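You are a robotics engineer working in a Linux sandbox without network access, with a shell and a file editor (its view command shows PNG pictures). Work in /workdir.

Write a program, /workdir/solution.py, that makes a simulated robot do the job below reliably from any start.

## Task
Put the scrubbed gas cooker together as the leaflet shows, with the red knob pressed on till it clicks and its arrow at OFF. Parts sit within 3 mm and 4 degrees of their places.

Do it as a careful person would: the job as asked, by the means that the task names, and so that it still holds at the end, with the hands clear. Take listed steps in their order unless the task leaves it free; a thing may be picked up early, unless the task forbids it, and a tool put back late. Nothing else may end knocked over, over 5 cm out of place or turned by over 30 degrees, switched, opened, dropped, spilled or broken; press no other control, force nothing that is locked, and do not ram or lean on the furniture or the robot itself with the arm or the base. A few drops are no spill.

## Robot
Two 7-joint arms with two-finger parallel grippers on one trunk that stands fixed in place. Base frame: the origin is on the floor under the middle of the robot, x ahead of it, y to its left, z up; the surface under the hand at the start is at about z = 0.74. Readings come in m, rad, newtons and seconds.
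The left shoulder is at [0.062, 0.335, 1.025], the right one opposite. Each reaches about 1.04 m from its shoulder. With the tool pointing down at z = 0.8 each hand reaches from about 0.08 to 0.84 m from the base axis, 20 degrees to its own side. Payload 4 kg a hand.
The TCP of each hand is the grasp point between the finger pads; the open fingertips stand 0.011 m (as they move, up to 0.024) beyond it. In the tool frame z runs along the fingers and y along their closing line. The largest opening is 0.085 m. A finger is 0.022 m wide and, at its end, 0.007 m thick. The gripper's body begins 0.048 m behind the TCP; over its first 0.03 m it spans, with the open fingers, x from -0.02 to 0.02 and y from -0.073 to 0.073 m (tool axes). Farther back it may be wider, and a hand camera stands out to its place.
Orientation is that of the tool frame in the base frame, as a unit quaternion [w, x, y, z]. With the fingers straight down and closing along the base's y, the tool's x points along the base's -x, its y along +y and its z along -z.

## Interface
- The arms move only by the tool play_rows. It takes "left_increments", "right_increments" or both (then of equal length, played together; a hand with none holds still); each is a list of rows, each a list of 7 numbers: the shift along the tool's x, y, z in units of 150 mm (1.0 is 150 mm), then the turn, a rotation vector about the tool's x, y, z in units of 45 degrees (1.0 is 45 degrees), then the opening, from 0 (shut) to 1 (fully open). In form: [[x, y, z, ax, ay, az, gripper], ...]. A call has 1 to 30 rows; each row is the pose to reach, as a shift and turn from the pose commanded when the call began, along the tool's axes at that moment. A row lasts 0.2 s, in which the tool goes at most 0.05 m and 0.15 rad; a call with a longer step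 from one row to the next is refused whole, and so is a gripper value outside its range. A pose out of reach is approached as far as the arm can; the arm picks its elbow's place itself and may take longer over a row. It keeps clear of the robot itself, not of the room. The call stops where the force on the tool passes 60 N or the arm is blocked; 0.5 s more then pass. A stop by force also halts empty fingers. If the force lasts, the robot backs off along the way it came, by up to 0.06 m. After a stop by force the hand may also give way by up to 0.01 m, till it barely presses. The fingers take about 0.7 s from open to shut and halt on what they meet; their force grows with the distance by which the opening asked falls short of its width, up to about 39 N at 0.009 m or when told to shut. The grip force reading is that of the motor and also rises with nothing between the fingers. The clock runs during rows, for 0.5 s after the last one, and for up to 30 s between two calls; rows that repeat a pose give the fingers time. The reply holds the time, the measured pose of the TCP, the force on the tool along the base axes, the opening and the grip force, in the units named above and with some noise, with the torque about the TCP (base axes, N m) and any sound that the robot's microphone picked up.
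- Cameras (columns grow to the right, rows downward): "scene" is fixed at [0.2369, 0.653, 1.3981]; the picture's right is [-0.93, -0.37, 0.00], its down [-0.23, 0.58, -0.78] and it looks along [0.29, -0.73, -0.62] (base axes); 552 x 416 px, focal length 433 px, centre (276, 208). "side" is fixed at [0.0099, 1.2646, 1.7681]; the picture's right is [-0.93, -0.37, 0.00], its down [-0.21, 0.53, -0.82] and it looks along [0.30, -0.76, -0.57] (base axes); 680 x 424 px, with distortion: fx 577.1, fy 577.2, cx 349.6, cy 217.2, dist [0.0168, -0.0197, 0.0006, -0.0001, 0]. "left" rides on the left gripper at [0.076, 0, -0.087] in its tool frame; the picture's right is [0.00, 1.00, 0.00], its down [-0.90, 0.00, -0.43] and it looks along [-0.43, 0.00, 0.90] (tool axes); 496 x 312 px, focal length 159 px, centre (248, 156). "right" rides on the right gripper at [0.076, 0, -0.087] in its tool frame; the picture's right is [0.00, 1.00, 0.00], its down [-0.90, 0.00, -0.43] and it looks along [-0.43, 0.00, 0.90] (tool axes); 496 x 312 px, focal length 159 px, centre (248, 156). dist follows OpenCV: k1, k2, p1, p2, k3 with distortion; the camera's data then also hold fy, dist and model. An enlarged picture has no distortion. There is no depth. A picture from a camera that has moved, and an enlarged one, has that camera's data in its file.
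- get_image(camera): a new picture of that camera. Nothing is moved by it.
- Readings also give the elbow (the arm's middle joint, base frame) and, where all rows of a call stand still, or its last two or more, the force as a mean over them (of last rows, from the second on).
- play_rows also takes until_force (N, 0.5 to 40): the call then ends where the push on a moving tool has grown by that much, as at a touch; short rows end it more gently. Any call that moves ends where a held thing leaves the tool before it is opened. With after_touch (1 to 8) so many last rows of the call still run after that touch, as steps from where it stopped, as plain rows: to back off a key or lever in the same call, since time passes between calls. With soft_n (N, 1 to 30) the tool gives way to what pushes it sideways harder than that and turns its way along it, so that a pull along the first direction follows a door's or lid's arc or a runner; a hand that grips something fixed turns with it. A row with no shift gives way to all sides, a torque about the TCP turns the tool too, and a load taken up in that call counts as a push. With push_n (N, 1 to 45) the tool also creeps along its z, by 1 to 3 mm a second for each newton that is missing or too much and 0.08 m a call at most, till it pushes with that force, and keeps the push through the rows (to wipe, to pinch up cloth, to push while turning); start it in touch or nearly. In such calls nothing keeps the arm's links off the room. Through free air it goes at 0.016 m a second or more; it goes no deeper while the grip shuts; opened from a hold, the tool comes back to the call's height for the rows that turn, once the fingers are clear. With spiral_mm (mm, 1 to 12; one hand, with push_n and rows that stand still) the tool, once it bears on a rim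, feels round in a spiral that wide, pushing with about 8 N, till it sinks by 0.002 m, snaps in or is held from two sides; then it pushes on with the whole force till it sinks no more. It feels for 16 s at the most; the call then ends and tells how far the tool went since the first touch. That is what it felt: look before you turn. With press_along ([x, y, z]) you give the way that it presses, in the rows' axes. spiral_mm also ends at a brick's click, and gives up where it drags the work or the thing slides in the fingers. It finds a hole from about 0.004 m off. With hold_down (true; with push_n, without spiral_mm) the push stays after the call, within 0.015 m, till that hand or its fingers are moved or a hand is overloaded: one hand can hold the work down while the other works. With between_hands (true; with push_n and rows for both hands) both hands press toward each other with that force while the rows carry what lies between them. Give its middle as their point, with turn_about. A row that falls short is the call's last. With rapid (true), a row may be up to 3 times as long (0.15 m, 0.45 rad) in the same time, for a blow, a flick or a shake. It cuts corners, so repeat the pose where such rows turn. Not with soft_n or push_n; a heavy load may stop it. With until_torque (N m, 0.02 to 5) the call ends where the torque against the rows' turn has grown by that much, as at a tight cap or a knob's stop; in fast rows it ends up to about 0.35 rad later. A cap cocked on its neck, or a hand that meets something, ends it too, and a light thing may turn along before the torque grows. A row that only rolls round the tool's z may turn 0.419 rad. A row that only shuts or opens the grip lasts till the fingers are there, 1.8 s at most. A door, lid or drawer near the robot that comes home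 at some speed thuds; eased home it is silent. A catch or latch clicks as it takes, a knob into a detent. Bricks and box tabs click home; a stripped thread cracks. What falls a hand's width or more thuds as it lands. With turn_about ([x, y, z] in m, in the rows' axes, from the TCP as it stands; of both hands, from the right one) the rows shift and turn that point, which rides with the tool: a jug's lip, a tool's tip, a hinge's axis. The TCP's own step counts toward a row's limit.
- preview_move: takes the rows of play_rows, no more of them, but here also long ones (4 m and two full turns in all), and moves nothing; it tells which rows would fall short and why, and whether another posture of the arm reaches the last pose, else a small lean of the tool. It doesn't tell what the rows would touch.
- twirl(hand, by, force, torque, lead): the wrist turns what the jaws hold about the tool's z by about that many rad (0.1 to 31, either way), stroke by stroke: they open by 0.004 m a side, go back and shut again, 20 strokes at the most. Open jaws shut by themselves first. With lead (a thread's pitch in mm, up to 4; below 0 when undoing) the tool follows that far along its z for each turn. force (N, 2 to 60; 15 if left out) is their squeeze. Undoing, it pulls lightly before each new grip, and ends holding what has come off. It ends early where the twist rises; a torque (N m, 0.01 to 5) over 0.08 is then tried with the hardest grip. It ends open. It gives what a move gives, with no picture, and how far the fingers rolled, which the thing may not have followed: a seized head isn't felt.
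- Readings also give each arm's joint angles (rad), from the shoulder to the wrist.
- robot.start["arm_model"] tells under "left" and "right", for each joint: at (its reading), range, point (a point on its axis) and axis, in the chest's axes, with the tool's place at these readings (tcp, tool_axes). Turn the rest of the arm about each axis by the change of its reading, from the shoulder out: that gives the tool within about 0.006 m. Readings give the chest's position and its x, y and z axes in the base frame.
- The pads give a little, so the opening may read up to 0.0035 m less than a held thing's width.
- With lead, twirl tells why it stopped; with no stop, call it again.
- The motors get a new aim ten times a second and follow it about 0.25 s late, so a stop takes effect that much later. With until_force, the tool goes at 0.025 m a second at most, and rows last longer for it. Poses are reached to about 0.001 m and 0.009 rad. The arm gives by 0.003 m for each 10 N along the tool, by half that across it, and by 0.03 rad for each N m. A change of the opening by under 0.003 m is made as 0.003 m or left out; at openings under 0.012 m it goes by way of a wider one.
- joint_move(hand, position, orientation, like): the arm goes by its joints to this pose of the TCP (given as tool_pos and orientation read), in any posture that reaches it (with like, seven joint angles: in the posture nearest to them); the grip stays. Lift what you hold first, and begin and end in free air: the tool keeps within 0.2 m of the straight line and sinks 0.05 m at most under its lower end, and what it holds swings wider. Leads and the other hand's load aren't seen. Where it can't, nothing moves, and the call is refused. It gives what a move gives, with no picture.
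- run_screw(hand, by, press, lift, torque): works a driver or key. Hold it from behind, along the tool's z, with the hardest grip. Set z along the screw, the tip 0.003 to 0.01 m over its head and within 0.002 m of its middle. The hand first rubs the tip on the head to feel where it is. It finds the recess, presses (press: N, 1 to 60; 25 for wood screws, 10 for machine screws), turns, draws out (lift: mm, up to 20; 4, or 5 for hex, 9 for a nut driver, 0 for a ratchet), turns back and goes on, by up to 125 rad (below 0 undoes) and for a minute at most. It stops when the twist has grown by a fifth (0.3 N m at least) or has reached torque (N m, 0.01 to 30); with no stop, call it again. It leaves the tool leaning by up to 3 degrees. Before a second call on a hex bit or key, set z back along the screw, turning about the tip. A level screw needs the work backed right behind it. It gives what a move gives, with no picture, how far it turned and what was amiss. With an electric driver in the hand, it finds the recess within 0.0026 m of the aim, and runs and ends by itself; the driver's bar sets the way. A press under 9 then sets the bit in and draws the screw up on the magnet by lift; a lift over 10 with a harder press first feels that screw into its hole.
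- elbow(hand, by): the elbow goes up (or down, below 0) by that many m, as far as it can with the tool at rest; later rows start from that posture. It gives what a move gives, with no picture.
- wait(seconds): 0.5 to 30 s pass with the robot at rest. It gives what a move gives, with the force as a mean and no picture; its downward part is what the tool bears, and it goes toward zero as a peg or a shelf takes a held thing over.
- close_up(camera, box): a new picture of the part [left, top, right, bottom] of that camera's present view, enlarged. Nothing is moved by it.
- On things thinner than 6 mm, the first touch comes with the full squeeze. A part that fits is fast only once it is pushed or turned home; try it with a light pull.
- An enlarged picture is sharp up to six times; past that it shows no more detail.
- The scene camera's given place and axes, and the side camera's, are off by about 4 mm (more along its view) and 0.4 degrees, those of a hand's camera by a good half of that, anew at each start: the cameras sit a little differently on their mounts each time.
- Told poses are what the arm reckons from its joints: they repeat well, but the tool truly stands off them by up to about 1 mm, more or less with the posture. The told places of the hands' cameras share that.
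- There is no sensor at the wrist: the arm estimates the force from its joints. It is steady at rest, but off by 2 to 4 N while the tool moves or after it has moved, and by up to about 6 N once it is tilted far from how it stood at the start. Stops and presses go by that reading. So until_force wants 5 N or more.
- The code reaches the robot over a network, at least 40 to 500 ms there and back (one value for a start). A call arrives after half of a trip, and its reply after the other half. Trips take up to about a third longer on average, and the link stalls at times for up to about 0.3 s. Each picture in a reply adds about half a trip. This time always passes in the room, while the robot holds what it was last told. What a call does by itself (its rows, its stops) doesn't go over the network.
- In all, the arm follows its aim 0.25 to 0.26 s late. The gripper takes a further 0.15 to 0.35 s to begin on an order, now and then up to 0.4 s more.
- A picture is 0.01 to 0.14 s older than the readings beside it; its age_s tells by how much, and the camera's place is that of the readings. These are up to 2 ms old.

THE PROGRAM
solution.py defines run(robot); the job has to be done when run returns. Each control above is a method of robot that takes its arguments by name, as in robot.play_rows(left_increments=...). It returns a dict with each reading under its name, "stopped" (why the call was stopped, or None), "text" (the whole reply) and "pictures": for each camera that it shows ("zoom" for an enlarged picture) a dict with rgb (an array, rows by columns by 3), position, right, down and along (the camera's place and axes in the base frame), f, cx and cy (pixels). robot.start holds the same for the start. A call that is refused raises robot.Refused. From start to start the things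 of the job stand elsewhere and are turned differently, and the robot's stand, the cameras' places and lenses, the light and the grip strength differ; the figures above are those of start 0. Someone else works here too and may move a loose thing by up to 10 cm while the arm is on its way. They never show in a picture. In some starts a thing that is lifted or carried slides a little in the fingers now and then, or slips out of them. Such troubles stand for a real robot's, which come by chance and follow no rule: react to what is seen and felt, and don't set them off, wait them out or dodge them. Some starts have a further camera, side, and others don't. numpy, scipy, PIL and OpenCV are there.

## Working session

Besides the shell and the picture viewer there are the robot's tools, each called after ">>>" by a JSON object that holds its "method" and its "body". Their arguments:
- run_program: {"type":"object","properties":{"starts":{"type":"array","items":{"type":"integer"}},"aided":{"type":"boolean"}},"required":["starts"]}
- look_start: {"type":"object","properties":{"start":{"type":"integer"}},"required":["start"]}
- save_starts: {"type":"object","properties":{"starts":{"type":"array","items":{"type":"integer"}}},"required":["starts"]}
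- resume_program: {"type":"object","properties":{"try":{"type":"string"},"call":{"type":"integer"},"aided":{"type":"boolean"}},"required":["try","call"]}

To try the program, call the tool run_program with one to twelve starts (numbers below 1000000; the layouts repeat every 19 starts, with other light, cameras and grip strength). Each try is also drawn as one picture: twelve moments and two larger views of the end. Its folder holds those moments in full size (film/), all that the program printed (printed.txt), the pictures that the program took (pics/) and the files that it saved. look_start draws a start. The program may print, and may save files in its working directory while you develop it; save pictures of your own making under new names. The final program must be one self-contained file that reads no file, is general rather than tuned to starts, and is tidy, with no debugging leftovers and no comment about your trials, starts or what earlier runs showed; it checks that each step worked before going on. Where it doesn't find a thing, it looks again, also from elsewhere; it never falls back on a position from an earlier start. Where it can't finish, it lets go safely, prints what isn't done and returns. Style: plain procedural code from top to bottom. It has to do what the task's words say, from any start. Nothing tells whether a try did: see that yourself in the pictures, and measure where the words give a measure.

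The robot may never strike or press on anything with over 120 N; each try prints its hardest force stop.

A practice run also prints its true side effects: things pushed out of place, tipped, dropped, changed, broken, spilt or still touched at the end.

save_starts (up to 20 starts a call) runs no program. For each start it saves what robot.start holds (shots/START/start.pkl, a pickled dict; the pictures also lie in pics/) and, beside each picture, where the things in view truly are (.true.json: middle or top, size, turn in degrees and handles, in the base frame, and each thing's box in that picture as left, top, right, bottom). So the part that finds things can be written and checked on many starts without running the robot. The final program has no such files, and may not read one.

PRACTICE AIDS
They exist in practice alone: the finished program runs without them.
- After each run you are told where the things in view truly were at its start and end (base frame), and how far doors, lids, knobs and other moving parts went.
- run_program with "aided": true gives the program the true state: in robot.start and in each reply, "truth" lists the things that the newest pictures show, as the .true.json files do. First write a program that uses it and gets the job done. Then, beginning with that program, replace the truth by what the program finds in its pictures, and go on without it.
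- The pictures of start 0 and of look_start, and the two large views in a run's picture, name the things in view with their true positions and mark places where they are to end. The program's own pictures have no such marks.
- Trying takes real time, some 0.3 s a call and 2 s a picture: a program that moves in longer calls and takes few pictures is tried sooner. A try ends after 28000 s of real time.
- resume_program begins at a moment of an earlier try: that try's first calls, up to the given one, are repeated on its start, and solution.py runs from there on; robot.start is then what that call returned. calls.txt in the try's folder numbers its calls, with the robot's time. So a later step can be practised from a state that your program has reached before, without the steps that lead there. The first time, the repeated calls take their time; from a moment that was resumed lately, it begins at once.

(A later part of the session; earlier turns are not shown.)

```bash
cd /workdir && ls && ls src dev && wc -l src/* && cat build.sh && cat src/1_shapes.py
```

```text
build.sh
dev
pics
runs
shots
solution.py
src
start0
dev:
9_collect.py
arm.py
base0.py
build_drop.sh
ev.sh
fing.py
ik.py
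lib.py
m.png
m2.png
mont.py
o
refit.py
shapefit.py
sub.py
survey.py
t1.py
t_cap.py
t_meas.py
t_plan.py
t_search.py
t_tube.py
t_tum.py
tri.py
tum.py
x_drop.py
x_lift.py
x_tumble.py

src:
1_shapes.py
2_vision.py
3_motion.py
4_finding.py
5_assembly.py
8_devlib.py
9_log.py
  282 src/1_shapes.py
  291 src/2_vision.py
  155 src/3_motion.py
  170 src/4_finding.py
  453 src/5_assembly.py
   21 src/8_devlib.py
   88 src/9_log.py
 1460 total
#!/bin/bash
cd /workdir
if [ "$1" = final ]; then cat src/[1-5]_*.py > solution.py; else cat src/[1-5]_*.py src/8_devlib.py src/9_log.py > solution.py; fi
python3 -c "import ast;ast.parse(open('solution.py').read())" && wc -l solution.py
"""Assemble the small gas cooker in the order of its leaflet.

Every part is found by fitting its known shape to the edges in the hand cameras' pictures. It is gripped,
measured again in the fingers beside its seat, lowered by feel, let go and looked at once more.
Lengths are in mm and angles in degrees. Poses are 4 x 4 matrices, in the base frame unless said otherwise.
"""
from functools import cache

import cv2
import numpy as np
from scipy.spatial.transform import Rotation

HANDS = ("left", "right")
SIDE = {"left": 1, "right": -1}
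UP = np.array([0.0, 0.0, 1.0])
TABLE_HEIGHT = 740.0
BODY_HEIGHT = 72.0
FULL_OPENING = 85.0

state = {}      # the robot, its newest readings and what is known of each hand and its camera
things = {}     # name -> last measured pose of everything that is not in a hand


# ---------------------------------------------------------------- geometry

def spin(axis, angle):
    return Rotation.from_euler(axis, angle, degrees=True).as_matrix()


def frame(rotation=np.eye(3), position=(0, 0, 0)):
    pose = np.eye(4)
    pose[:3, :3], pose[:3, 3] = rotation, position
    return pose


def shifted(pose, shift):
    return frame(pose[:3, :3], pose[:3, 3] + shift)


def turned(pose, rotation, about):
    return frame(rotation @ pose[:3, :3], about + rotation @ (pose[:3, 3] - about))


def to_base(pose, points):
    return np.asarray(points, float) @ pose[:3, :3].T + pose[:3, 3]


def to_local(pose, points):
    return (points - pose[:3, 3]) @ pose[:3, :3]


def first_of(entry):
    return entry[0]


def wrap(angle, period=360):
    return (angle + period / 2) % period - period / 2


def other_hand(hand):
    return HANDS[hand == "left"]


def bearing(vector):
    return np.degrees(np.arctan2(vector[1], vector[0]))


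def tilt_of(pose):
    return np.degrees(np.arccos(np.clip(pose[2, 2], -1, 1)))


def swing_and_twist(rotation):
    """Split a rotation into a turn about z and the lean (a level rotation vector) that comes before it."""
    x, y, z, w = Rotation.from_matrix(rotation).as_quat()
    twist = wrap(2 * np.degrees(np.arctan2(z, w)))
    return Rotation.from_matrix(spin("z", -twist) @ rotation).as_rotvec(), twist


def yaw_of(pose):
    return swing_and_twist(pose[:3, :3])[1]


def midway(pose, other, about):
    """The mean of two poses, taken at a point given in their own frame."""
    turn = Rotation.from_matrix(other[:3, :3] @ pose[:3, :3].T).as_rotvec() / 2
    centre = to_base(pose, about)
    return shifted(turned(pose, Rotation.from_rotvec(turn).as_matrix(), centre), (to_base(other, about) - centre) / 2)


def aim(heading, pitch=0):
    """Tool rotation with the camera toward the heading and the fingers down, pitched that way."""
    return spin("z", heading) @ spin("y", -pitch) @ np.diag([1.0, -1.0, -1.0])


# ---------------------------------------------------------------- shapes
# A shape is solid where its rings (inner radius, outer radius, bottom, top) and its boxes (x from, x to,
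# y from, y to, bottom, top, turn about z) are. Its edges are rows of a point and the edge's direction there.

def circle(radius, z, centre=(0, 0)):
    a = np.linspace(0, 2 * np.pi, int(np.clip(4 * radius, 12, 72)), endpoint=False)
    return np.c_[centre[0] + radius * np.cos(a), centre[1] + radius * np.sin(a), z + 0 * a,
                 -np.sin(a), np.cos(a), 0 * a]


def line(start, end, spacing=3.0):
    start, span = np.array(start, float), np.subtract(end, start)
    length = np.linalg.norm(span)
    count = max(1, int(length / spacing))
    along = (np.arange(count) + 1) / (count + 1)
    return np.c_[start + along[:, None] * span, np.tile(span / length, (count, 1))]


def polygon(corners, z, spacing=3.0):
    return np.vstack([line((*a, z), (*b, z), spacing) for a, b in zip(corners, corners[1:] + corners[:1])])


def box_edges(box, spacing):
    x0, x1, y0, y1, z0, z1, turn = box
    corners = [(x0, y0), (x1, y0), (x1, y1), (x0, y1)]
    edges = np.vstack([polygon(corners, z0, spacing), polygon(corners, z1, spacing)]
                      + [line((*c, z0), (*c, z1), spacing) for c in corners])
    return np.c_[edges[:, :3] @ spin("z", turn).T, edges[:, 3:] @ spin("z", turn).T]


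def make_shape(rings=(), boxes=(), edges=(), spacing=None, walls=(), skin=(), tone=None, period=0,
               outline=(), spots=None, dull=False, rests=()):
    """walls: round walls whose sides show as edges; skin: points that have the colour tone;
    period: turn after which it looks the same (0 if round); outline: edges too soft to measure by;
    spots: centre and radius of each close picture that it takes to measure the thing;
    dull: its edges show only against the background;
    rests: the ways it may lie after a fall, as how far it has tipped over and rolled about its own axis."""
    edges = np.vstack(list(edges) + [box_edges(box, spacing) for box in boxes if spacing])
    outline = np.vstack([edges] + list(outline))
    corners = [np.array([x, y, z]) @ spin("z", box[6]).T
               for box in boxes for x in box[0:2] for y in box[2:4] for z in box[4:6]]
    hull = np.vstack([outline[:, :3]] + corners)
    centre = np.r_[0, 0, (hull[:, 2].min() + hull[:, 2].max()) / 2]
    radius = np.linalg.norm(hull - centre, axis=1).max()
    return {"rings": rings, "boxes": [(np.array(b[0:6:2]), np.array(b[1:6:2]), spin("z", b[6])) for b in boxes],
            "edges": edges, "outline": outline, "hull": hull, "walls": walls, "tone": tone, "period": period,
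            "skin": np.vstack([np.zeros((0, 6))] + list(skin))[::4, :3],
            "centre": centre, "radius": radius, "spots": spots or [(centre, radius)], "dull": dull,
            "rests": [(0, 0), *rests]}


SPINDLE = (77.3, -128.0)
ARROW = [(0, y, 26) for y in (5, 7, 9)]
STAND_ARM = [(77, 86.8, -2.2, 2.2, 11.5, 55.5), (47, 86.8, -2.2, 2.2, 55.5, 68), (33.5, 47, -2.2, 2.2, 53.4, 58)]

SHAPES = {
    "table": make_shape(boxes=[(-2000, 2000, -2000, 2000, -50, 0, 0)], edges=[circle(1, -25)],
                        outline=[circle(2000, -25)]),
    "body": make_shape(
        rings=[(15.6, 35.6, 0, 6)],
        boxes=[(-120, 120, -158, 102, -BODY_HEIGHT, 0, 0), (75, 79.6, -130.3, -125.7, 0, 11.7, 0)],
        edges=[circle(35.7, 6.9), circle(16.8, 7), circle(15.6, 5.4), circle(2.1, 11.7, SPINDLE),
               circle(4.35, 0, (50, -127.3)), circle(2.25, 0, (56.3, -144.8)),
               polygon([(42.3, -151), (112.3, -151), (112.3, -81), (42.3, -81)], 0),
               polygon([(77.3, -107.4), (81.1, -99.6), (73.5, -99.6)], 0, 2)],
        outline=[polygon([(-119, -157), (119, -157), (119, 101), (-119, 101)], -1, 8)],
        skin=[line((103, -145, 0), (103, -87, 0), 2), line((50, -115, 0), (50, -87, 0), 2),
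              line((66, -143, 0), (100, -143, 0), 2)],
        tone="black", period=360, spots=[(np.array([0, 0, 7]), 38), (np.array([77, -116, 0]), 50)]),
    "drip dish": make_shape(
        rings=[(37.2, 67, 0, 1)] + [(66.4 + 0.52 * z, 67.6 + 0.52 * z, z, z + 2) for z in range(0, 13, 2)],
        edges=[circle(74.1, 14), circle(66.3, 1), circle(37.2, 0.4)]),
    "mixing tube": make_shape(
        rings=[(21.7, 28, 37, 56), (20.7, 22, 50, 55.7), (0, 28, 37, 50), (0, 15, 0.8, 37)],
        edges=[circle(28, 56.1), circle(28, 36.7), circle(21.7, 56.9), circle(20.7, 55.7), circle(11.9, 50),
               circle(28, 50.3), circle(15, 0.8), circle(15, 37)],
        walls=[(28, 37, 56), (15, 1, 37)], skin=[circle(7, 50), circle(3, 50)], tone="black",
        rests=[(69, 0), (90, 0), (180, 0)]),
    "brass flame ring": make_shape(
        rings=[(10.8, 28.9, 6, 15.9), (11.7, 25.5, 15, 19), (10.8, 20, 0, 6)],
        edges=[circle(28.9, 15.9), circle(28.9, 6), circle(25.5, 19), circle(11.7, 19), circle(20, 0),
               circle(10.8, 0)],
        walls=[(28.9, 6, 16)], skin=[circle(17, 19), circle(27, 17.9), circle(24, 6), circle(16, 0)], tone="brass",
        rests=[(180, 0)]),
    "burner cap": make_shape(
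        rings=[(0, 19.85, 10.4, 16.6), (0, 10, 0, 10.4)],
        edges=[circle(19.85, 16.6), circle(19.85, 10.4), circle(10, 0)],
        skin=[circle(r, z) for r in (6, 15) for z in (16.6, 10.4)], tone="black", dull=True,
        rests=[(180, 0), (47, 0)]),
    "pot stand": make_shape(
        rings=[(76.1, 80.8, 0, 11.5)], boxes=[(*box, turn) for box in STAND_ARM for turn in (45, 135, 225, 315)],
        edges=[circle(r, z) for r in (76.1, 80.8) for z in (0, 11.5)], spacing=6,
        skin=[circle(78.5, 11.5), circle(78.5, 0)], tone="black", period=90, dull=True),
    "tea pan ring": make_shape(
        rings=[(38.1, 45.15, 0, 9.9)], boxes=[(20.3, 38.1, -1.8, 1.8, 2.5, 9.9, turn) for turn in (0, 120, 240)],
        edges=[circle(r, z) for r in (38.1, 45.15) for z in (0, 9.9)], spacing=2,
        skin=[circle(41.6, 9.9), circle(41.6, 0)], tone="black", period=120, dull=True,
        rests=[(20, roll) for roll in range(0, 120, 30)]),
    "red knob": make_shape(
        rings=[(0, 18, 0, 12.2)], boxes=[(-4.7, 4.7, -17, 17, 12.2, 25.6, 0)],
        edges=[circle(18, 0), circle(18, 12.2), circle(3, 0),
               polygon([(0, 16.1), (3.8, 2.9), (-3.8, 2.9)], 26, 0.8)],
        spacing=2.5, walls=[(18, 0, 12)], skin=[circle(13, 12.2), circle(13, 0), circle(18, 6)], tone="red",
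        period=360, rests=[(180, 0), (135, 0)] + [(92, roll) for roll in range(0, 180, 30)]),
}


def footing(shape, pose):
    """The point under a shape's middle that is level with its lowest point."""
    return np.r_[to_base(pose, shape["centre"])[:2], to_base(pose, shape["hull"])[:, 2].min()]


def resting_poses(shape, rest, place, step):
    """The poses, a step apart about the vertical, in which a shape lies in this way on the ground at a place."""
    tipped = frame(spin("y", rest[0]) @ spin("z", rest[1]))
    span = 360 if rest[0] % 180 else shape["period"] or 1
    return [frame(spin("z", yaw), place) @ shifted(tipped, -footing(shape, tipped)) for yaw in np.arange(0, span, step)]


def finger_reach(width):
    """How far the fingertips stand beyond the TCP at this opening."""
    return min(np.sqrt(57 ** 2 - (width / 2 - 6) ** 2) - 33, 23.5)


@cache
def hand_shape(width):
    """The gripper and its camera in the tool frame."""
    tip, half = finger_reach(width), width / 2
    pad = [(-11, 11, half, half + 7, tip - 38, tip), (-9, 9, half + 7, half + 14, tip - 38, tip - 7),
           (-19, 19, half * 0.8, half + 22, tip - 58, tip - 36), (-20, 20, 0, 50 + half / 2, -80, tip - 55)]
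    boxes = [(*box, turn) for box in pad for turn in (0, 180)]
    boxes += [(-40, 40, -48, 48, -200, -62, 0), (40, 98, -30, 30, -125, -92, 0)]
    return make_shape(boxes=boxes, edges=[box_edges(box, 5 if box[5] > tip - 10 else 15) for box in boxes])


def fingertip_shape(width):
    """The edges of the open fingertips that stand out against the table in the hand's own camera."""
    edges = []
    for side in (1, -1):
        inner, outer, tip = side * width / 2, side * (width / 2 + 6.8), finger_reach(width)
        edges += [line((10.55, outer, tip - 6), (10.55, outer, tip - 1.5), 0.7),
                  line((9, inner, tip), (9, outer, tip), 0.6), line((6, inner, tip), (-6, inner, tip), 1),
                  line((-10.55, inner, tip - 4), (-10.55, inner, tip - 24), 1.5)]
    return make_shape(edges=edges)


def distance_to(shape, points):
    """Distance of each point, in the shape's frame, from the shape; below zero inside it."""
    radial = np.c_[np.hypot(points[:, 0], points[:, 1]), points[:, 2]]
    beyond = [np.maximum((r0 or -r1, z0) - radial, radial - (r1, z1)) for r0, r1, z0, z1 in shape["rings"]]
    beyond += [np.maximum(low - points @ turn, points @ turn - high) for low, high, turn in shape["boxes"]]
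    return np.min([np.linalg.norm(np.maximum(b, 0), axis=1) + np.minimum(b.max(axis=1), 0) for b in beyond], axis=0)


def gap_between(shape, pose, other, other_pose):
    return min(distance_to(other, to_local(other_pose, to_base(pose, shape["hull"]))).min(),
               distance_to(shape, to_local(pose, to_base(other_pose, other["hull"]))).min())


def clearance(shape, pose, others, gap=30):
    """Smallest gap between a shape at a pose and the named poses of other things, up to the gap given."""
    points = to_base(pose, shape["hull"])
    for name, other_pose in others.items():
        other = SHAPES[name]
        if np.linalg.norm(points - to_base(other_pose, other["centre"]), axis=1).min() - other["radius"] < gap + 20:
            gap = min(gap, gap_between(shape, pose, other, other_pose))
    return gap


def hidden_by(shape, pose, points, eye, grow):
    """Which points the shape, grown all round by so much, hides from the eye."""
    start = to_local(pose, points)
    ray = to_local(pose, eye) - start + 1e-7
    hidden = np.zeros(len(points), bool)
    share = (((shape["centre"] - start) * ray).sum(axis=1) / (ray ** 2).sum(axis=1)).clip(0, 1)
    if (np.linalg.norm(start + share[:, None] * ray - shape["centre"], axis=1) > shape["radius"] + grow + 3).all():
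        return hidden
    for low, high, turn in shape["boxes"]:
        a, b = (low - grow - start @ turn) / (ray @ turn), (high + grow - start @ turn) / (ray @ turn)
        hidden |= np.minimum(a, b).max(axis=1).clip(0, None) < np.maximum(a, b).min(axis=1).clip(None, 0.85)
    nearest = -(start[:, :2] * ray[:, :2]).sum(axis=1) / (ray[:, :2] ** 2).sum(axis=1)
    for r0, r1, z0, z1 in shape["rings"]:
        a, b = (z0 - grow - start[:, 2]) / ray[:, 2], (z1 + grow - start[:, 2]) / ray[:, 2]
        enter, leave = np.minimum(a, b).clip(0, 1), np.maximum(a, b).clip(0, 1)
        radii = [np.linalg.norm(start[:, :2] + t[:, None] * ray[:, :2], axis=1)
                 for t in (enter, leave, nearest.clip(enter, leave))]
        hidden |= (enter < leave) & (radii[2] < r1 + grow) & (np.maximum(radii[0], radii[1]) > r0 - grow)
    return hidden
```

```bash
cd /workdir && cat src/2_vision.py
```

```text
# ---------------------------------------------------------------- pictures

REACHES = (5, 4, 2.5, 2, 1.5, 1, 1, 0.7, 0.5, 0.5)      # how far an edge is looked for, round by round


def camera_pose(picture):
    axes = np.array([picture["right"], picture["down"], picture["along"]]).T
    return frame(Rotation.from_matrix(axes).as_matrix(), 1000 * np.array(picture["position"]))


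def make_view(hand, picture, tool=None):
    """A picture with its camera's true pose, the tool's pose and the shape of the hand when it was taken."""
    own = state[hand]
    tool = camera_pose(picture) @ np.linalg.inv(own["told mount"]) if tool is None else tool
    return {"hand": hand, "tool": tool, "camera": tool @ own["mount"], "f": picture["f"],
            "centre": np.array([picture["cx"], picture["cy"]]) - 0.5, "size": np.array(picture["rgb"].shape[1::-1]),
            "image": 100 * np.sqrt(picture["rgb"].astype(np.float32) / 255), "gripper": hand_shape(width_of(hand))}


def planned_view(hand, tool):
    """What the hand's whole picture would cover with the tool at this pose."""
    return make_view(hand, state["robot"].start["pictures"][hand], tool)


def look(hand, point=None, radius=0):
    """A new picture from the hand's camera, enlarged to the ball of this radius round the point."""
    if point is not None:
        whole = planned_view(hand, tool_pose(hand))
        local = to_local(whole["camera"], point)
        half = whole["f"] * radius * np.linalg.norm(local) / local[2] ** 2
        half = whole["size"] * max(half / whole["size"][1], 1 / 12)
        if local[2] > 0 and half[1] < 0.45 * whole["size"][1]:
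            middle = np.clip(project(whole, point), half, whole["size"] - half)
            box = [int(round(v)) for v in (*(middle - half), *(middle + half))]
            return make_view(hand, state["robot"].close_up(camera=hand, box=box)["pictures"]["zoom"])
    return make_view(hand, state["robot"].get_image(camera=hand)["pictures"][hand])


def look_at(hand, name, pose, margin):
    return [look(hand, to_base(pose, centre), radius + margin) for centre, radius in SHAPES[name]["spots"]]


def project(view, points):
    local = to_local(view["camera"], points)
    return view["f"] * local[..., :2] / np.maximum(local[..., 2:], 1) + view["centre"]


def pixels_per_mm(view, point):
    return view["f"] / max(to_local(view["camera"], point)[2], 1)


def sample(image, pixels):
    """Bilinear values of an image at an array of pixel positions; zero outside."""
    flat = np.asarray(pixels, np.float32).reshape(-1, 2)
    padded = np.vstack([flat, np.zeros((1024 - len(flat) % 1024, 2), np.float32)]).reshape(-1, 1024, 2)
    values = cv2.remap(image, padded, None, cv2.INTER_LINEAR).reshape(padded.size // 2, -1)
    return values[:len(flat)].reshape(*pixels.shape[:-1], values.shape[1])


def in_picture(view, points):
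    pixels = project(view, points)
    return ((pixels > 3) & (pixels < view["size"] - 4)).all(axis=-1)


def in_sight(view, shape, pose, points, others, margin=0):
    """Which points of a shape show in a view, past the shape itself, the hand and the other things."""
    eye = view["camera"][:3, 3]
    seen = in_picture(view, points) & ~hidden_by(shape, pose, points, eye, -0.25)
    if shape["rings"]:
        seen &= ~hidden_by(view["gripper"], view["tool"], points, eye, 0.3 + margin)
    for name, other_pose in others.items():
        if name == "body":
            seen &= ~hidden_by(SHAPES[name], shifted(other_pose, -3 * UP), points, eye, 1.2)
        elif name != "table":
            seen &= ~hidden_by(SHAPES[name], other_pose, points, eye, margin)
    return seen


def visible_edges(view, shape, pose, others, key="edges"):
    """Points and directions, in the base frame, of the shape's edges that show in a view."""
    eye = to_local(pose, view["camera"][:3, 3])
    edges = [shape[key]]
    for radius, z0, z1 in shape["walls"]:
        if np.hypot(*eye[:2]) > 2 * radius:
            for side in (1, -1):
                a = np.arctan2(eye[1], eye[0]) + side * np.arccos(radius / np.hypot(*eye[:2]))
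                edges.append(line(*[(radius * np.cos(a), radius * np.sin(a), z) for z in (z0, z1)], 1.5))
    edges = np.vstack(edges)
    points, directions = to_base(pose, edges[:, :3]), edges[:, 3:] @ pose[:3, :3].T
    rays = points - view["camera"][:3, 3]
    rays /= np.linalg.norm(rays, axis=1, keepdims=True)
    across = np.cross(rays, directions)
    seen = (np.linalg.norm(across, axis=1) > 0.37) & in_sight(view, shape, pose, points, others)
    if shape["dull"]:
        seen &= ~np.all([hidden_by(shape, pose, points + 120 * rays + side * across, view["camera"][:3, 3], 0)
                         for side in (0.5, -0.5)], axis=0)
    return points[seen], directions[seen]


def edge_field(view, shrink):
    """The picture's edges, shrunk by a factor, as strength times cosine and sine of twice their direction."""
    if shrink not in view:
        image = cv2.GaussianBlur(view["image"], (0, 0), 0.55 * shrink)
        gx, gy = (cv2.Sobel(image, cv2.CV_32F, *order) * shrink / 8 for order in ((1, 0), (0, 1)))
        field = np.dstack([(gy * gy - gx * gx).sum(axis=2), -2 * (gx * gy).sum(axis=2)])
        power = np.linalg.norm(field, axis=2, keepdims=True) + 1e-6
        view[shrink] = cv2.GaussianBlur(field / (power + 3 * np.sqrt(power)), (0, 0), 0.6 * shrink)
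    return view[shrink]


def tone_match(view, tone, points):
    """How well, from 0 to 1, the picture has this tone at each point, judged against the table's colour."""
    colour = (sample(view["image"], project(view, points)) / state[view["hand"]]["table colour"]) ** 2 + 0.02
    red, green, blue = np.moveaxis(colour, -1, 0)
    measure = {"black": np.minimum((0.72 - red) / 0.2, (1.6 - red / blue) / 0.2),
               "red": np.minimum((red / green - 1.15) / 0.2, (1.5 - green / blue) / 0.2),
               "brass": np.maximum((green / blue - 1.2) / 0.25, green - 2.5)}[tone]
    return measure.clip(0, 1)


def sweep(view, shape, pose, shifts, step, others):
    """Score, for each of many shifts of a pose about this step apart, how well the picture agrees."""
    scores = np.ones(len(shifts))
    skin = to_base(pose, shape["skin"])
    skin = skin[in_sight(view, shape, pose, skin, others)]
    if len(skin):
        scores = tone_match(view, shape["tone"], skin[::len(skin) // 16 + 1] + shifts[:, None]).mean(axis=1)
    points, directions = visible_edges(view, shape, pose, others, "outline")
    likely = np.flatnonzero(scores > 0.3)
    if len(points) < 15:
        return 0 * scores
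    scale = pixels_per_mm(view, to_base(pose, shape["centre"]))
    apart = np.sort(np.unique((project(view, points) // (2 * scale)) @ (1, 1e4), return_index=True)[1])
    points, directions = (rows[apart[::len(apart) // 150 + 1]] for rows in (points, directions))
    field = edge_field(view, max(1, round(0.8 * step * scale)))
    agreement = np.zeros(len(shifts))
    for batch in np.array_split(likely, len(likely) // 2000 + 1):
        moved = points + shifts[batch, None]
        pixels = project(view, moved)
        dx, dy = np.moveaxis(project(view, moved + directions) - pixels, -1, 0)
        cosine, sine = np.moveaxis(sample(field, pixels), -1, 0)
        agreement[batch] = ((cosine * (dx * dx - dy * dy) + sine * 2 * dx * dy) / (dx * dx + dy * dy + 1e-9)).mean(1)
    return scores * agreement


def level_grid(reach, step):
    ticks = np.arange(-reach, reach + 0.01, step)
    return np.array([(x, y, 0) for x in ticks for y in ticks])


def best_of(views, shape, poses, shifts, step, others):
    """The best match among these poses, each tried at all the shifts, with its score."""
    scores = np.array([sum(sweep(view, shape, pose, shifts, step, others) for view in views) for pose in poses])
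    which, shift = np.unravel_index(scores.argmax(), scores.shape)
    return scores.max(), shifted(poses[which], shifts[shift])


def nearest_edges(view, pixels, normals, reach):
    """Offset along each normal to the picture's most telling edge within reach, and its strength from 0 to 1."""
    if "smooth" not in view:
        view["smooth"] = cv2.GaussianBlur(view["image"], (0, 0), 0.8)
        view["grain"] = np.median(np.linalg.norm(np.diff(view["smooth"], axis=0), axis=2))
    offsets = np.arange(-np.ceil(reach) - 1.5, np.ceil(reach) + 1.6, 0.5)
    track = pixels[:, None] + offsets[:, None] * normals[:, None]
    aside = (normals[:, ::-1] * (1, -1))[:, None]
    profile = sum(sample(view["smooth"], (track + k * aside).clip(0, view["size"] - 1)) for k in (-1.2, 0, 1.2)) / 3
    slope = np.linalg.norm(profile[:, 3:] - profile[:, :-3], axis=2) / 1.5
    before, here, after, offsets = slope[:, :-2], slope[:, 1:-1], slope[:, 2:], offsets[2:-3] + 0.25
    merit = ((here >= before) & (here > after)) * here * np.exp(-0.5 * (offsets / (0.6 * reach)) ** 2)
    pick = np.arange(len(pixels)), merit.argmax(axis=1)
    fine = 0.25 * (before - after)[pick] / np.minimum((before - 2 * here + after)[pick], -1e-6)
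    strength = ((here[pick] - 1.5 * view["grain"]) / 2.5).clip(0, 1) * (merit[pick] > 0)
    return offsets[pick[1]] + fine.clip(-0.5, 0.5), strength


def fit(views, shape, pose, spread, others, axes=np.eye(3), reaches=REACHES):
    """Move a pose till the shape's edges lie on those of the pictures. spread tells how far it may be off,
    along and about the axes. Gives the pose and the share of its edges that the worst picture confirms."""
    stiffness = 1 / np.r_[spread[:3], np.radians(spread[3:])] ** 2
    moved = np.zeros(6)
    for reach in reaches:
        matrix, pull, shares = np.diag(stiffness), -stiffness * moved, []
        centre = to_base(pose, shape["centre"])
        for view in views:
            points, directions = visible_edges(view, shape, pose, others)
            if len(points) < 15:
                continue
            pixels, scale = project(view, points), pixels_per_mm(view, points.mean(axis=0))
            normals = (project(view, points + 0.1 * directions) - pixels)[:, ::-1] * (-1, 1)
            normals /= np.linalg.norm(normals, axis=1, keepdims=True) + 1e-9
            offset, strength = nearest_edges(view, pixels, normals, max(reach * scale, 1.5))
            weight = strength / (1 + (offset / (0.35 * reach * scale + 0.4)) ** 2) ** 2 / (0.5 + (0.4 * scale) ** 2)
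            weight *= min(1, 60 / len(points))
            slope = np.stack([((project(view, points + 0.1 * e) - pixels) * normals).sum(axis=1) / 0.1
                              for e in np.eye(3)], axis=1)
            jacobian = np.c_[slope @ axes, np.cross(points - centre, slope) @ axes]
            matrix += jacobian.T @ (weight[:, None] * jacobian)
            pull += jacobian.T @ (weight * offset)
            shares.append(np.mean(np.minimum(2 * strength, 1) * (np.abs(offset) < 0.3 * scale + 0.4)))
        step = np.linalg.solve(matrix, pull)
        moved += step
        pose = shifted(turned(pose, Rotation.from_rotvec(axes @ step[3:]).as_matrix(), centre), axes @ step[:3])
    return pose, min(shares, default=0) * min(1, 1.3 * skin_match(views[-1], shape, pose, others))


def measure(views, shape, pose, spread, others, axes=np.eye(3), tries=12):
    """Fit a shape from several first guesses within the spread, till one of them is well confirmed.
    Of fits that are about as good, the one nearest to the given pose is taken."""
    chance, centre, results = np.random.default_rng(0), to_base(pose, shape["centre"]), []
    for attempt in range(tries):
        off = chance.normal(size=6) * spread * (attempt > 1)
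        turn = Rotation.from_rotvec(axes @ off[3:], degrees=True).as_matrix()
        guess = shifted(turned(pose, turn, centre), axes @ off[:3])
        result, quality = fit(views, shape, guess, spread, others, axes, REACHES[2 * (attempt == 0):])
        turn = Rotation.from_matrix(result[:3, :3] @ pose[:3, :3].T).as_rotvec(degrees=True)
        off = np.r_[(to_base(result, shape["centre"]) - centre) @ axes, turn @ axes] / np.maximum(spread, 1)
        results.append((quality - 0.03 * np.linalg.norm(off), result, quality))
        if attempt and max(entry[2] for entry in results) > 0.9:
            break
    return max(results, key=first_of)[1:]


def skin_match(view, shape, pose, others):
    skin = to_base(pose, shape["skin"])
    skin = skin[in_sight(view, shape, pose, skin, others, 3)]
    return tone_match(view, shape["tone"], skin).mean() if len(skin) > 4 else 1.0


def all_but(*names):
    return {name: pose for name, pose in things.items() if name not in names}


def spins_of(shape, pose, step, span):
    """The pose turned about the vertical in steps, by up to the span either way."""
    if not shape["period"] and abs(pose[2, 2]) > 0.999:
        return [pose]
    return [turned(pose, spin("z", angle), to_base(pose, shape["centre"])) for angle in range(-span, span + 1, step)]


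def arrow_ahead(view, pose):
    """The knob's pose, or that turned by half a turn, whichever has the white arrow where it shows."""
    options = (pose, pose @ frame(spin("z", 180)))
    if not all(in_sight(view, SHAPES["red knob"], option, to_base(option, ARROW), {}).any() for option in options):
        return pose
    return max(options, key=lambda option: sample(view["image"], project(view, to_base(option, ARROW)))[:, 1:].sum())


def stem_shows(view, pose):
    """Whether the upper face of the cap's disc is uneven, as it is when the cap lies upside down."""
    points = level_grid(14, 1)
    points = to_base(pose, points[np.linalg.norm(points, axis=1) < 14.5] + (0, 0, 16.6 if pose[2, 2] > 0 else 10.4))
    points = points[~hidden_by(view["gripper"], view["tool"], points, view["camera"][:3, 3], 4)]
    fine, coarse = (cv2.GaussianBlur(view["image"], (0, 0), blur * pixels_per_mm(view, pose[:3, 3]))
                    for blur in (0.5, 1.5))
    return len(points) > 100 and sample(fine - coarse, project(view, points)).mean(axis=1).std() > 0.5


def on_ground(places):
    """The points on the table, give or take a tray, or on the cooker's top that lie under these places."""
    places = np.c_[places[:, :2], np.full(len(places), things["table"][2, 3] + 2)]
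    if "body" in things:
        on_cooker = distance_to(SHAPES["body"], to_local(things["body"], places + 10 * UP)) < 0
        places[on_cooker, 2] = things["body"][2, 3]
    return places


def search(view, name, rests):
    """Likely poses of a thing anywhere on the table or the cooker, each with its score."""
    shape, others, found = SHAPES[name], all_but(name), []
    step, turn = (5.0, 4) if name == "body" else (3.5, 20)
    x, y = np.meshgrid(np.arange(280, 920, step), np.arange(-700, 700, step), indexing="ij")
    places = np.c_[x.ravel(), y.ravel(), np.full(x.size, things["table"][2, 3])]
    places = places if name == "body" else on_ground(places)
    rays = places - view["camera"][:3, 3]
    places = places[in_picture(view, places) & (np.hypot(rays[:, 0], rays[:, 1]) < -1.25 * rays[:, 2])]
    bare = {**view, "gripper": hand_shape(0), "tool": frame()}
    for rest in rests if len(places) else ():
        middle = places.mean(axis=0)
        poses = resting_poses(shape, rest, middle, turn)
        scores = np.array([sweep(bare, shape, pose, places - middle, step, {}) for pose in poses])
        best = scores.max(axis=0)
        for _ in range(3):
            peak = best.argmax()
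            pose = shifted(poses[scores[:, peak].argmax()], places[peak] - middle)
            best[np.linalg.norm(places - places[peak], axis=1) < 25] = 0
            _, pose = best_of([view], shape, spins_of(shape, pose, turn // 2, turn), level_grid(6, 2), step, others)
            pose, _ = fit([view], shape, pose, (8, 8, 1, 0.01, 0.01, 10), others, reaches=(6, 5, 4, 3))
            found.append((sweep(view, shape, pose, np.zeros((1, 3)), 1, others)[0], pose))
    return found
```

```bash
cd /workdir && cat src/3_motion.py src/4_finding.py
```

```text
# ---------------------------------------------------------------- motion

def tool_pose(hand):
    w, x, y, z = state["reading"][hand + "_orientation"]
    return frame(Rotation.from_quat([x, y, z, w]).as_matrix(), 1000 * np.array(state["reading"][hand + "_tool_pos"]))


def width_of(hand):
    return 1000 * state["reading"][hand + "_width"]


def play(hand, poses, **options):
    """Run the tool through these poses, one a row. Tells why the call was stopped, if it was."""
    own, start, rows = state[hand], tool_pose(hand), []
    for pose in poses:
        turn = Rotation.from_matrix(start[:3, :3].T @ pose[:3, :3]).as_rotvec(degrees=True)
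        rows.append([*to_local(start, pose[:3, 3]) / 150, *turn / 45, own["opening"] / FULL_OPENING])
    reply = state["robot"].play_rows(**{hand + "_increments": np.array(rows).tolist()}, **options)
    state["reading"], load = reply, own["load"]
    state["clicked"] |= any("heard" in text and "snap" in text for text in reply["text"].splitlines())
    if load and load["sure"] and ("left the tool" in (reply["stopped"] or "") or width_of(hand) < 0.6 * load["width"]):
        load["sure"] = False
        raise RuntimeError(f"the {load['name']} slipped in the fingers")
    return reply["stopped"]


def between(start, goal, share):
    """A pose part way to the goal; the hand never rolls through its backward heading."""
    (lean0, twist0), (lean1, twist1) = (swing_and_twist(pose[:3, :3] @ aim(0).T) for pose in (start, goal))
    lean = Rotation.from_rotvec(lean0 + share * (lean1 - lean0)).as_matrix()
    return frame(spin("z", twist0 + share * (twist1 - twist0)) @ lean @ aim(0),
                 start[:3, 3] + share * (goal[:3, 3] - start[:3, 3]))


def move(hand, goal, step=30, **options):
    """Go straight to a pose, so many mm a row. Tells whether a touch (until_force) ended the move."""
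    while True:
        start = tool_pose(hand)
        turn = 20 * Rotation.from_matrix(between(start, goal, 0.05)[:3, :3] @ start[:3, :3].T).magnitude()
        count = int(max(np.linalg.norm(goal[:3, 3] - start[:3, 3]) / step, turn / 0.11)) + 1
        shares = [k / count for k in range(1, min(count, 25) + 1)]
        stopped = play(hand, [between(start, goal, share) for share in shares], **options)
        if stopped and "left the tool" in stopped:
            continue
        if stopped:
            if "until_force" in options:
                return True
            raise RuntimeError(f"the {hand} arm was stopped on its way")
        if np.linalg.norm(tool_pose(hand)[:3, 3] - between(start, goal, shares[-1])[:3, 3]) > 25:
            raise RuntimeError(f"the {hand} arm fell short of its goal")
        if count <= 25:
            return False


def settle(hand, goal, within):
    """Trim the tool onto a nearby pose, heeding the level error most."""
    for _ in range(4):
        now = tool_pose(hand)
        turn = Rotation.from_matrix(goal[:3, :3] @ now[:3, :3].T).magnitude()
        if np.linalg.norm((goal[:3, 3] - now[:3, 3]) * (1, 1, 0.4)) < within and turn < 0.012:
            return
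        move(hand, goal, 10)
    if np.linalg.norm(goal[:3, 3] - tool_pose(hand)[:3, 3]) > 3:
        raise RuntimeError(f"the {hand} arm cannot reach its goal")


def set_opening(hand, opening):
    if opening != state[hand]["opening"]:
        state[hand]["opening"] = opening
        play(hand, [tool_pose(hand)])


def hand_clearance(hand, tool, enough=30):
    """Smallest gap between everything known and the hand with its load, at this pose of the tool."""
    load = state[hand]["load"]
    gap = clearance(hand_shape(round(width_of(hand))), tool, things, enough)
    return clearance(SHAPES[load["name"]], tool @ load["pose"], things, gap) if load else gap


def travel(hand, goal, opening=None, margin=20):
    """Go to a pose by rising as far as it takes to clear everything, crossing over, and sinking.
    The fingers take a new opening on the way over."""
    start, step = tool_pose(hand), 22 if state[hand]["load"] else 40
    for height in np.arange(min(start[2, 3], goal[2, 3]), 1100, 10):
        first, last = (shifted(pose, max(height - pose[2, 3], 0) * UP) for pose in (start, goal))
        length = np.linalg.norm(last[:3, 3] - first[:3, 3])
        if all(hand_clearance(hand, between(first, last, share), margin + 1) > min(margin, 7 + length / 12)
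               for share in np.linspace(0, 1, 4 + int(length / 25))):
            break
    if first[2, 3] > start[2, 3] + 3:
        move(hand, first, 15)
    state[hand]["opening"] = opening or state[hand]["opening"]
    move(hand, last, step)
    if last[2, 3] > goal[2, 3]:
        move(hand, goal, 15)


def twist_of(tool):
    """How far the hand is rolled from having its camera ahead."""
    return swing_and_twist(tool[:3, :3] @ aim(0).T)[1]


def shoulder_of(hand):
    return np.array([62.0, 335.0 * SIDE[hand], 1025.0])


def strain(hand, tool):
    """How awkward a pose of the tool is for the arm; infinite where it is out of reach."""
    to_wrist = tool[:3, 3] - 310 * tool[:3, 2] - shoulder_of(hand)
    stretch = np.linalg.norm(to_wrist)
    twist = twist_of(tool)
    roll = abs(twist - bearing(to_wrist))
    backward = -tool[:2, 2] @ to_wrist[:2] / np.linalg.norm(to_wrist[:2])
    if not 275 < stretch < 720 or to_wrist[0] < 120 or max(roll, abs(twist)) > 150 or backward > 0.6:
        return np.inf
    return (max(stretch - 650, 0) / 40) ** 2 + (max(340 - stretch, 0) / 40) ** 2 + (roll / 110) ** 2


def hands_for(point):
    """Both hands, the one with the nearer shoulder first."""
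    return sorted(HANDS, key=lambda hand: -SIDE[hand] * point[1])


def nearest_hand(point):
    """The hand that is already at work near a point, or else the one on that side."""
    near = [hand for hand in HANDS if np.linalg.norm(tool_pose(hand)[:3, 3] - point) < 130]
    return (near + hands_for(point))[0]


def resting_pose(hand):
    return frame(aim(0, 15), (400, 420 * SIDE[hand], 1020))


def use(hand):
    """Make room for a hand by sending the other one to its resting place."""
    other = other_hand(hand)
    if np.linalg.norm(tool_pose(other)[:3, 3] - resting_pose(other)[:3, 3]) > 20:
        travel(other, resting_pose(other))


def get_ready(hand):
    """Note how the hand's camera is said to be mounted."""
    mount = np.linalg.inv(tool_pose(hand)) @ camera_pose(state["robot"].start["pictures"][hand])
    state[hand] = {"told mount": mount, "mount": mount, "calibrated": False, "opening": FULL_OPENING, "load": None}


def unfold(hand):
    """Go to the resting place by the joints, rolling the hand so that the camera is on its far side."""
    goal = resting_pose(hand)
    x, y, z, w = Rotation.from_matrix(goal[:3, :3]).as_quat()
    state["reading"] = state["robot"].joint_move(
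        hand=hand, position=(goal[:3, 3] / 1000).tolist(), orientation=[float(v) for v in (w, x, y, z)],
        like=[0, 0, 0, 2, 0, 0.9, 0])


# ---------------------------------------------------------------- finding things

LOOKOUTS = [(550, 260), (550, -260), (430, -380), (430, 380), (430, -100), (430, 100), (680, -330), (680, 330),
            (640, 0), (560, -520), (560, 520)]
LOOKOUT_HEIGHT = 400
TILES = [(-30, -130), (-30, 130), (140, -130), (140, 130)]      # round a lookout, the enlarged pictures' middles
CONFIRMED = 0.45        # share of a shape's edges that a picture has to confirm


def bring_camera(hand, eye):
    """Put the open hand's camera at this point, or as little above it as is safe, looking down."""
    use(hand)
    set_opening(hand, FULL_OPENING)
    options = []
    for rise in range(0, 121, 20):
        for heading in range(-60, 61, 20):
            for pitch in range(-5, 46, 10):
                rotation = aim(heading, pitch)
                tool = frame(rotation, eye + rise * UP - rotation @ state[hand]["mount"][:3, 3])
                options.append((strain(hand, tool) + ((pitch - 20) / 15) ** 2 + (heading / 60) ** 2 + rise / 15, tool))
    for cost, tool in sorted(options, key=first_of):
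        if cost < np.inf and hand_clearance(hand, tool) > 25:
            return travel(hand, tool)
    raise RuntimeError(f"the {hand} camera cannot get a view")


def calibrate(hand):
    """Correct the camera's mount by where the open fingertips show in its picture."""
    view = look(hand, to_base(tool_pose(hand), (0, 0, 5)), 38)
    tips, quality = fit([view], fingertip_shape(width_of(hand)), view["tool"], (2.5, 2.5, 2.5, 0.2, 0.2, 0.2), {},
                        view["tool"][:3, :3], (6, 5, 4, 3, 2, 1, 0.7, 0.5, 0.5))
    if quality > 0.9:
        state[hand].update(mount=np.linalg.inv(tips) @ view["camera"], calibrated=True)


def overview(place):
    """A whole picture from high above a place on the table."""
    hand = hands_for(place)[0]
    bring_camera(hand, np.array([place[0], place[1], things["table"][2, 3] + LOOKOUT_HEIGHT]))
    if not state[hand]["calibrated"]:
        calibrate(hand)
    view = look(hand)
    table = level_grid(150, 10) + (520, 300 * SIDE[hand], things["table"][2, 3])
    table = table[in_picture(view, table) & ~hidden_by(view["gripper"], view["tool"], table, view["camera"][:3, 3], 5)]
    state[hand].setdefault("table colour", np.median(sample(view["image"], project(view, table)), axis=0))
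    return view


def on_cooker():
    """The names of the cooker's body and of the parts that have been fitted to it."""
    return ("body", *state["fitted"])


def note(name, pose):
    """Take a new pose of a thing. The cooker and what sits on it shift together, and keep their heights."""
    if state["fitted"] and name in on_cooker():
        change = frame(spin("z", yaw_of(pose) - yaw_of(things[name])))
        change[:2, 3] = (pose[:3, 3] - to_base(change, things[name][:3, 3]))[:2]
        for other in on_cooker():
            things[other] = change @ things[other]
    else:
        things[name] = pose


def refine(views, name, pose):
    """Measure a thing from a first guess; it is let lean only where that fits clearly better."""
    shape, others = SHAPES[name], all_but(name)
    pose, quality = measure(views, shape, pose, (2.5, 2.5, 2.5, 0.01, 0.01, 2.5), others)
    if name == "red knob":
        pose, quality = measure(views, shape, arrow_ahead(views[0], pose), (1, 1, 1, 0.01, 0.01, 2), others)
    if quality < 0.8 and name not in on_cooker():
        leaning, better = measure(views, shape, pose, (3, 3, 3, 6, 6, 4), others, tries=25)
        if better > quality + 0.15:
            return leaning, better
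    return pose, quality


def evidence(views, name, pose, quality):
    """How much speaks for a pose: confirmed edges count for it, missing ones against it."""
    return (quality - 0.35) * sum(len(visible_edges(view, SHAPES[name], pose, all_but(name))[0]) for view in views)


def readings_of(views, name, pose):
    """The poses near this one that the pictures bear out best, whichever way up the thing may lie."""
    shape, others, shifts = SHAPES[name], all_but(name), level_grid(18, 2)
    results = [refine(views, name, pose)]
    if results[0][1] < 0.9 or pose[2, 2] < 0.9999:
        groups = [spins_of(shape, pose, 4, 12)]
        if name not in on_cooker():
            groups += [resting_poses(shape, rest, footing(shape, pose), 12) for rest in shape["rests"]]
        guesses = sorted((best_of(views, shape, poses, shifts, 2, others) for poses in groups), key=first_of)
        results += [refine(views, name, guess) for _, guess in guesses[-3:]]
    results.sort(key=lambda result: -evidence(views, name, *result))
    return [pose for pose, quality in results[:2] if quality > 0.7 * CONFIRMED]


def agreed_pose(sides, name, options):
    """Of these poses the one that the pictures from both sides confirm best, as the mean of both; or None."""
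    shape, results = SHAPES[name], []
    for option in options:
        fits = [refine(views, name, option) for views in sides]
        poses = [pose for pose, _ in fits]
        if (min(quality for _, quality in fits) > CONFIRMED
                and np.linalg.norm(to_base(poses[0], shape["centre"]) - to_base(poses[1], shape["centre"])) < 6):
            total = sum(evidence(views, name, *result) for views, result in zip(sides, fits))
            results.append((total * (1.1 if abs(option[2, 2]) > 0.9999 else 1), midway(*poses, shape["centre"])))
    if not results:
        return None
    pose = max(results, key=first_of)[1]
    if name == "burner cap" and any(stem_shows(views[0], pose) for views in sides) != (pose[2, 2] < 0):
        return pose @ frame(spin("x", 180), (0, 0, 27))
    return pose


def inspect(name, pose):
    """Measure a thing near this pose from two sides. Tells whether it is there."""
    centre = np.mean([to_base(pose, spot) for spot, _ in SHAPES[name]["spots"]], axis=0)
    hand, sides, options = nearest_hand(centre), [], []
    for side in sorted((-50, 50), key=lambda side: abs(centre[1] + side - tool_pose(hand)[1, 3])):
        bring_camera(hand, centre + (-20, side, 170))
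        sides.append(look_at(hand, name, pose, 12 if sides else 22))
        options += readings_of(sides[-1], name, pose)
        if not options:
            return False
        pose = options[0]
    pose = agreed_pose(sides, name, options)
    if pose is not None:
        note(name, pose)
        state["views"] = sides[0] + sides[1]
    return pose is not None


def candidates(views, name, rests):
    """The search's best matches that do not lie inside something else."""
    shape, poses = SHAPES[name], []
    others = all_but(name, "table", "body", *(on_cooker() if name in on_cooker() else ()))
    for score, pose in sorted((entry for view in views for entry in search(view, name, rests)), key=first_of)[::-1]:
        if score > 0.25 and clearance(shape, pose, others) > -6 and all(
                np.linalg.norm(footing(shape, pose) - footing(shape, better)) > 15 for better in poses):
            poses.append(pose)
    return poses[:3]


def locate(name):
    """Measure a thing where it was last seen; failing that, search for it from one lookout after another."""
    lookouts = list(LOOKOUTS)
    if name in things:
        if inspect(name, things[name]):
            return
        last = things[name][:2, 3]
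        lookouts = [last.clip((430, -520), (680, 520))] + sorted(lookouts, key=lambda p: np.linalg.norm(p - last))
    for place in lookouts:
        views = [overview(place)]
        if SHAPES[name]["radius"] < 60:
            views = [look(views[0]["hand"], point, 130) for point in on_ground(np.add(place, TILES))]
        if any(inspect(name, pose) for pose in candidates(views, name, SHAPES[name]["rests"])):
            return
    raise RuntimeError(f"the {name} was not found")


def survey():
    """Get a first idea of where everything is, and measure the cooker and with it the table's height."""
    views = [overview(place) for place in LOOKOUTS[:2]]
    for name in ("body", *PARTS):
        for pose in candidates(views, name, [(0, 0)])[:1]:
            things[name] = pose
    locate("body")
    things["table"] = frame(position=(0, 0, things["body"][2, 3] - BODY_HEIGHT))
```

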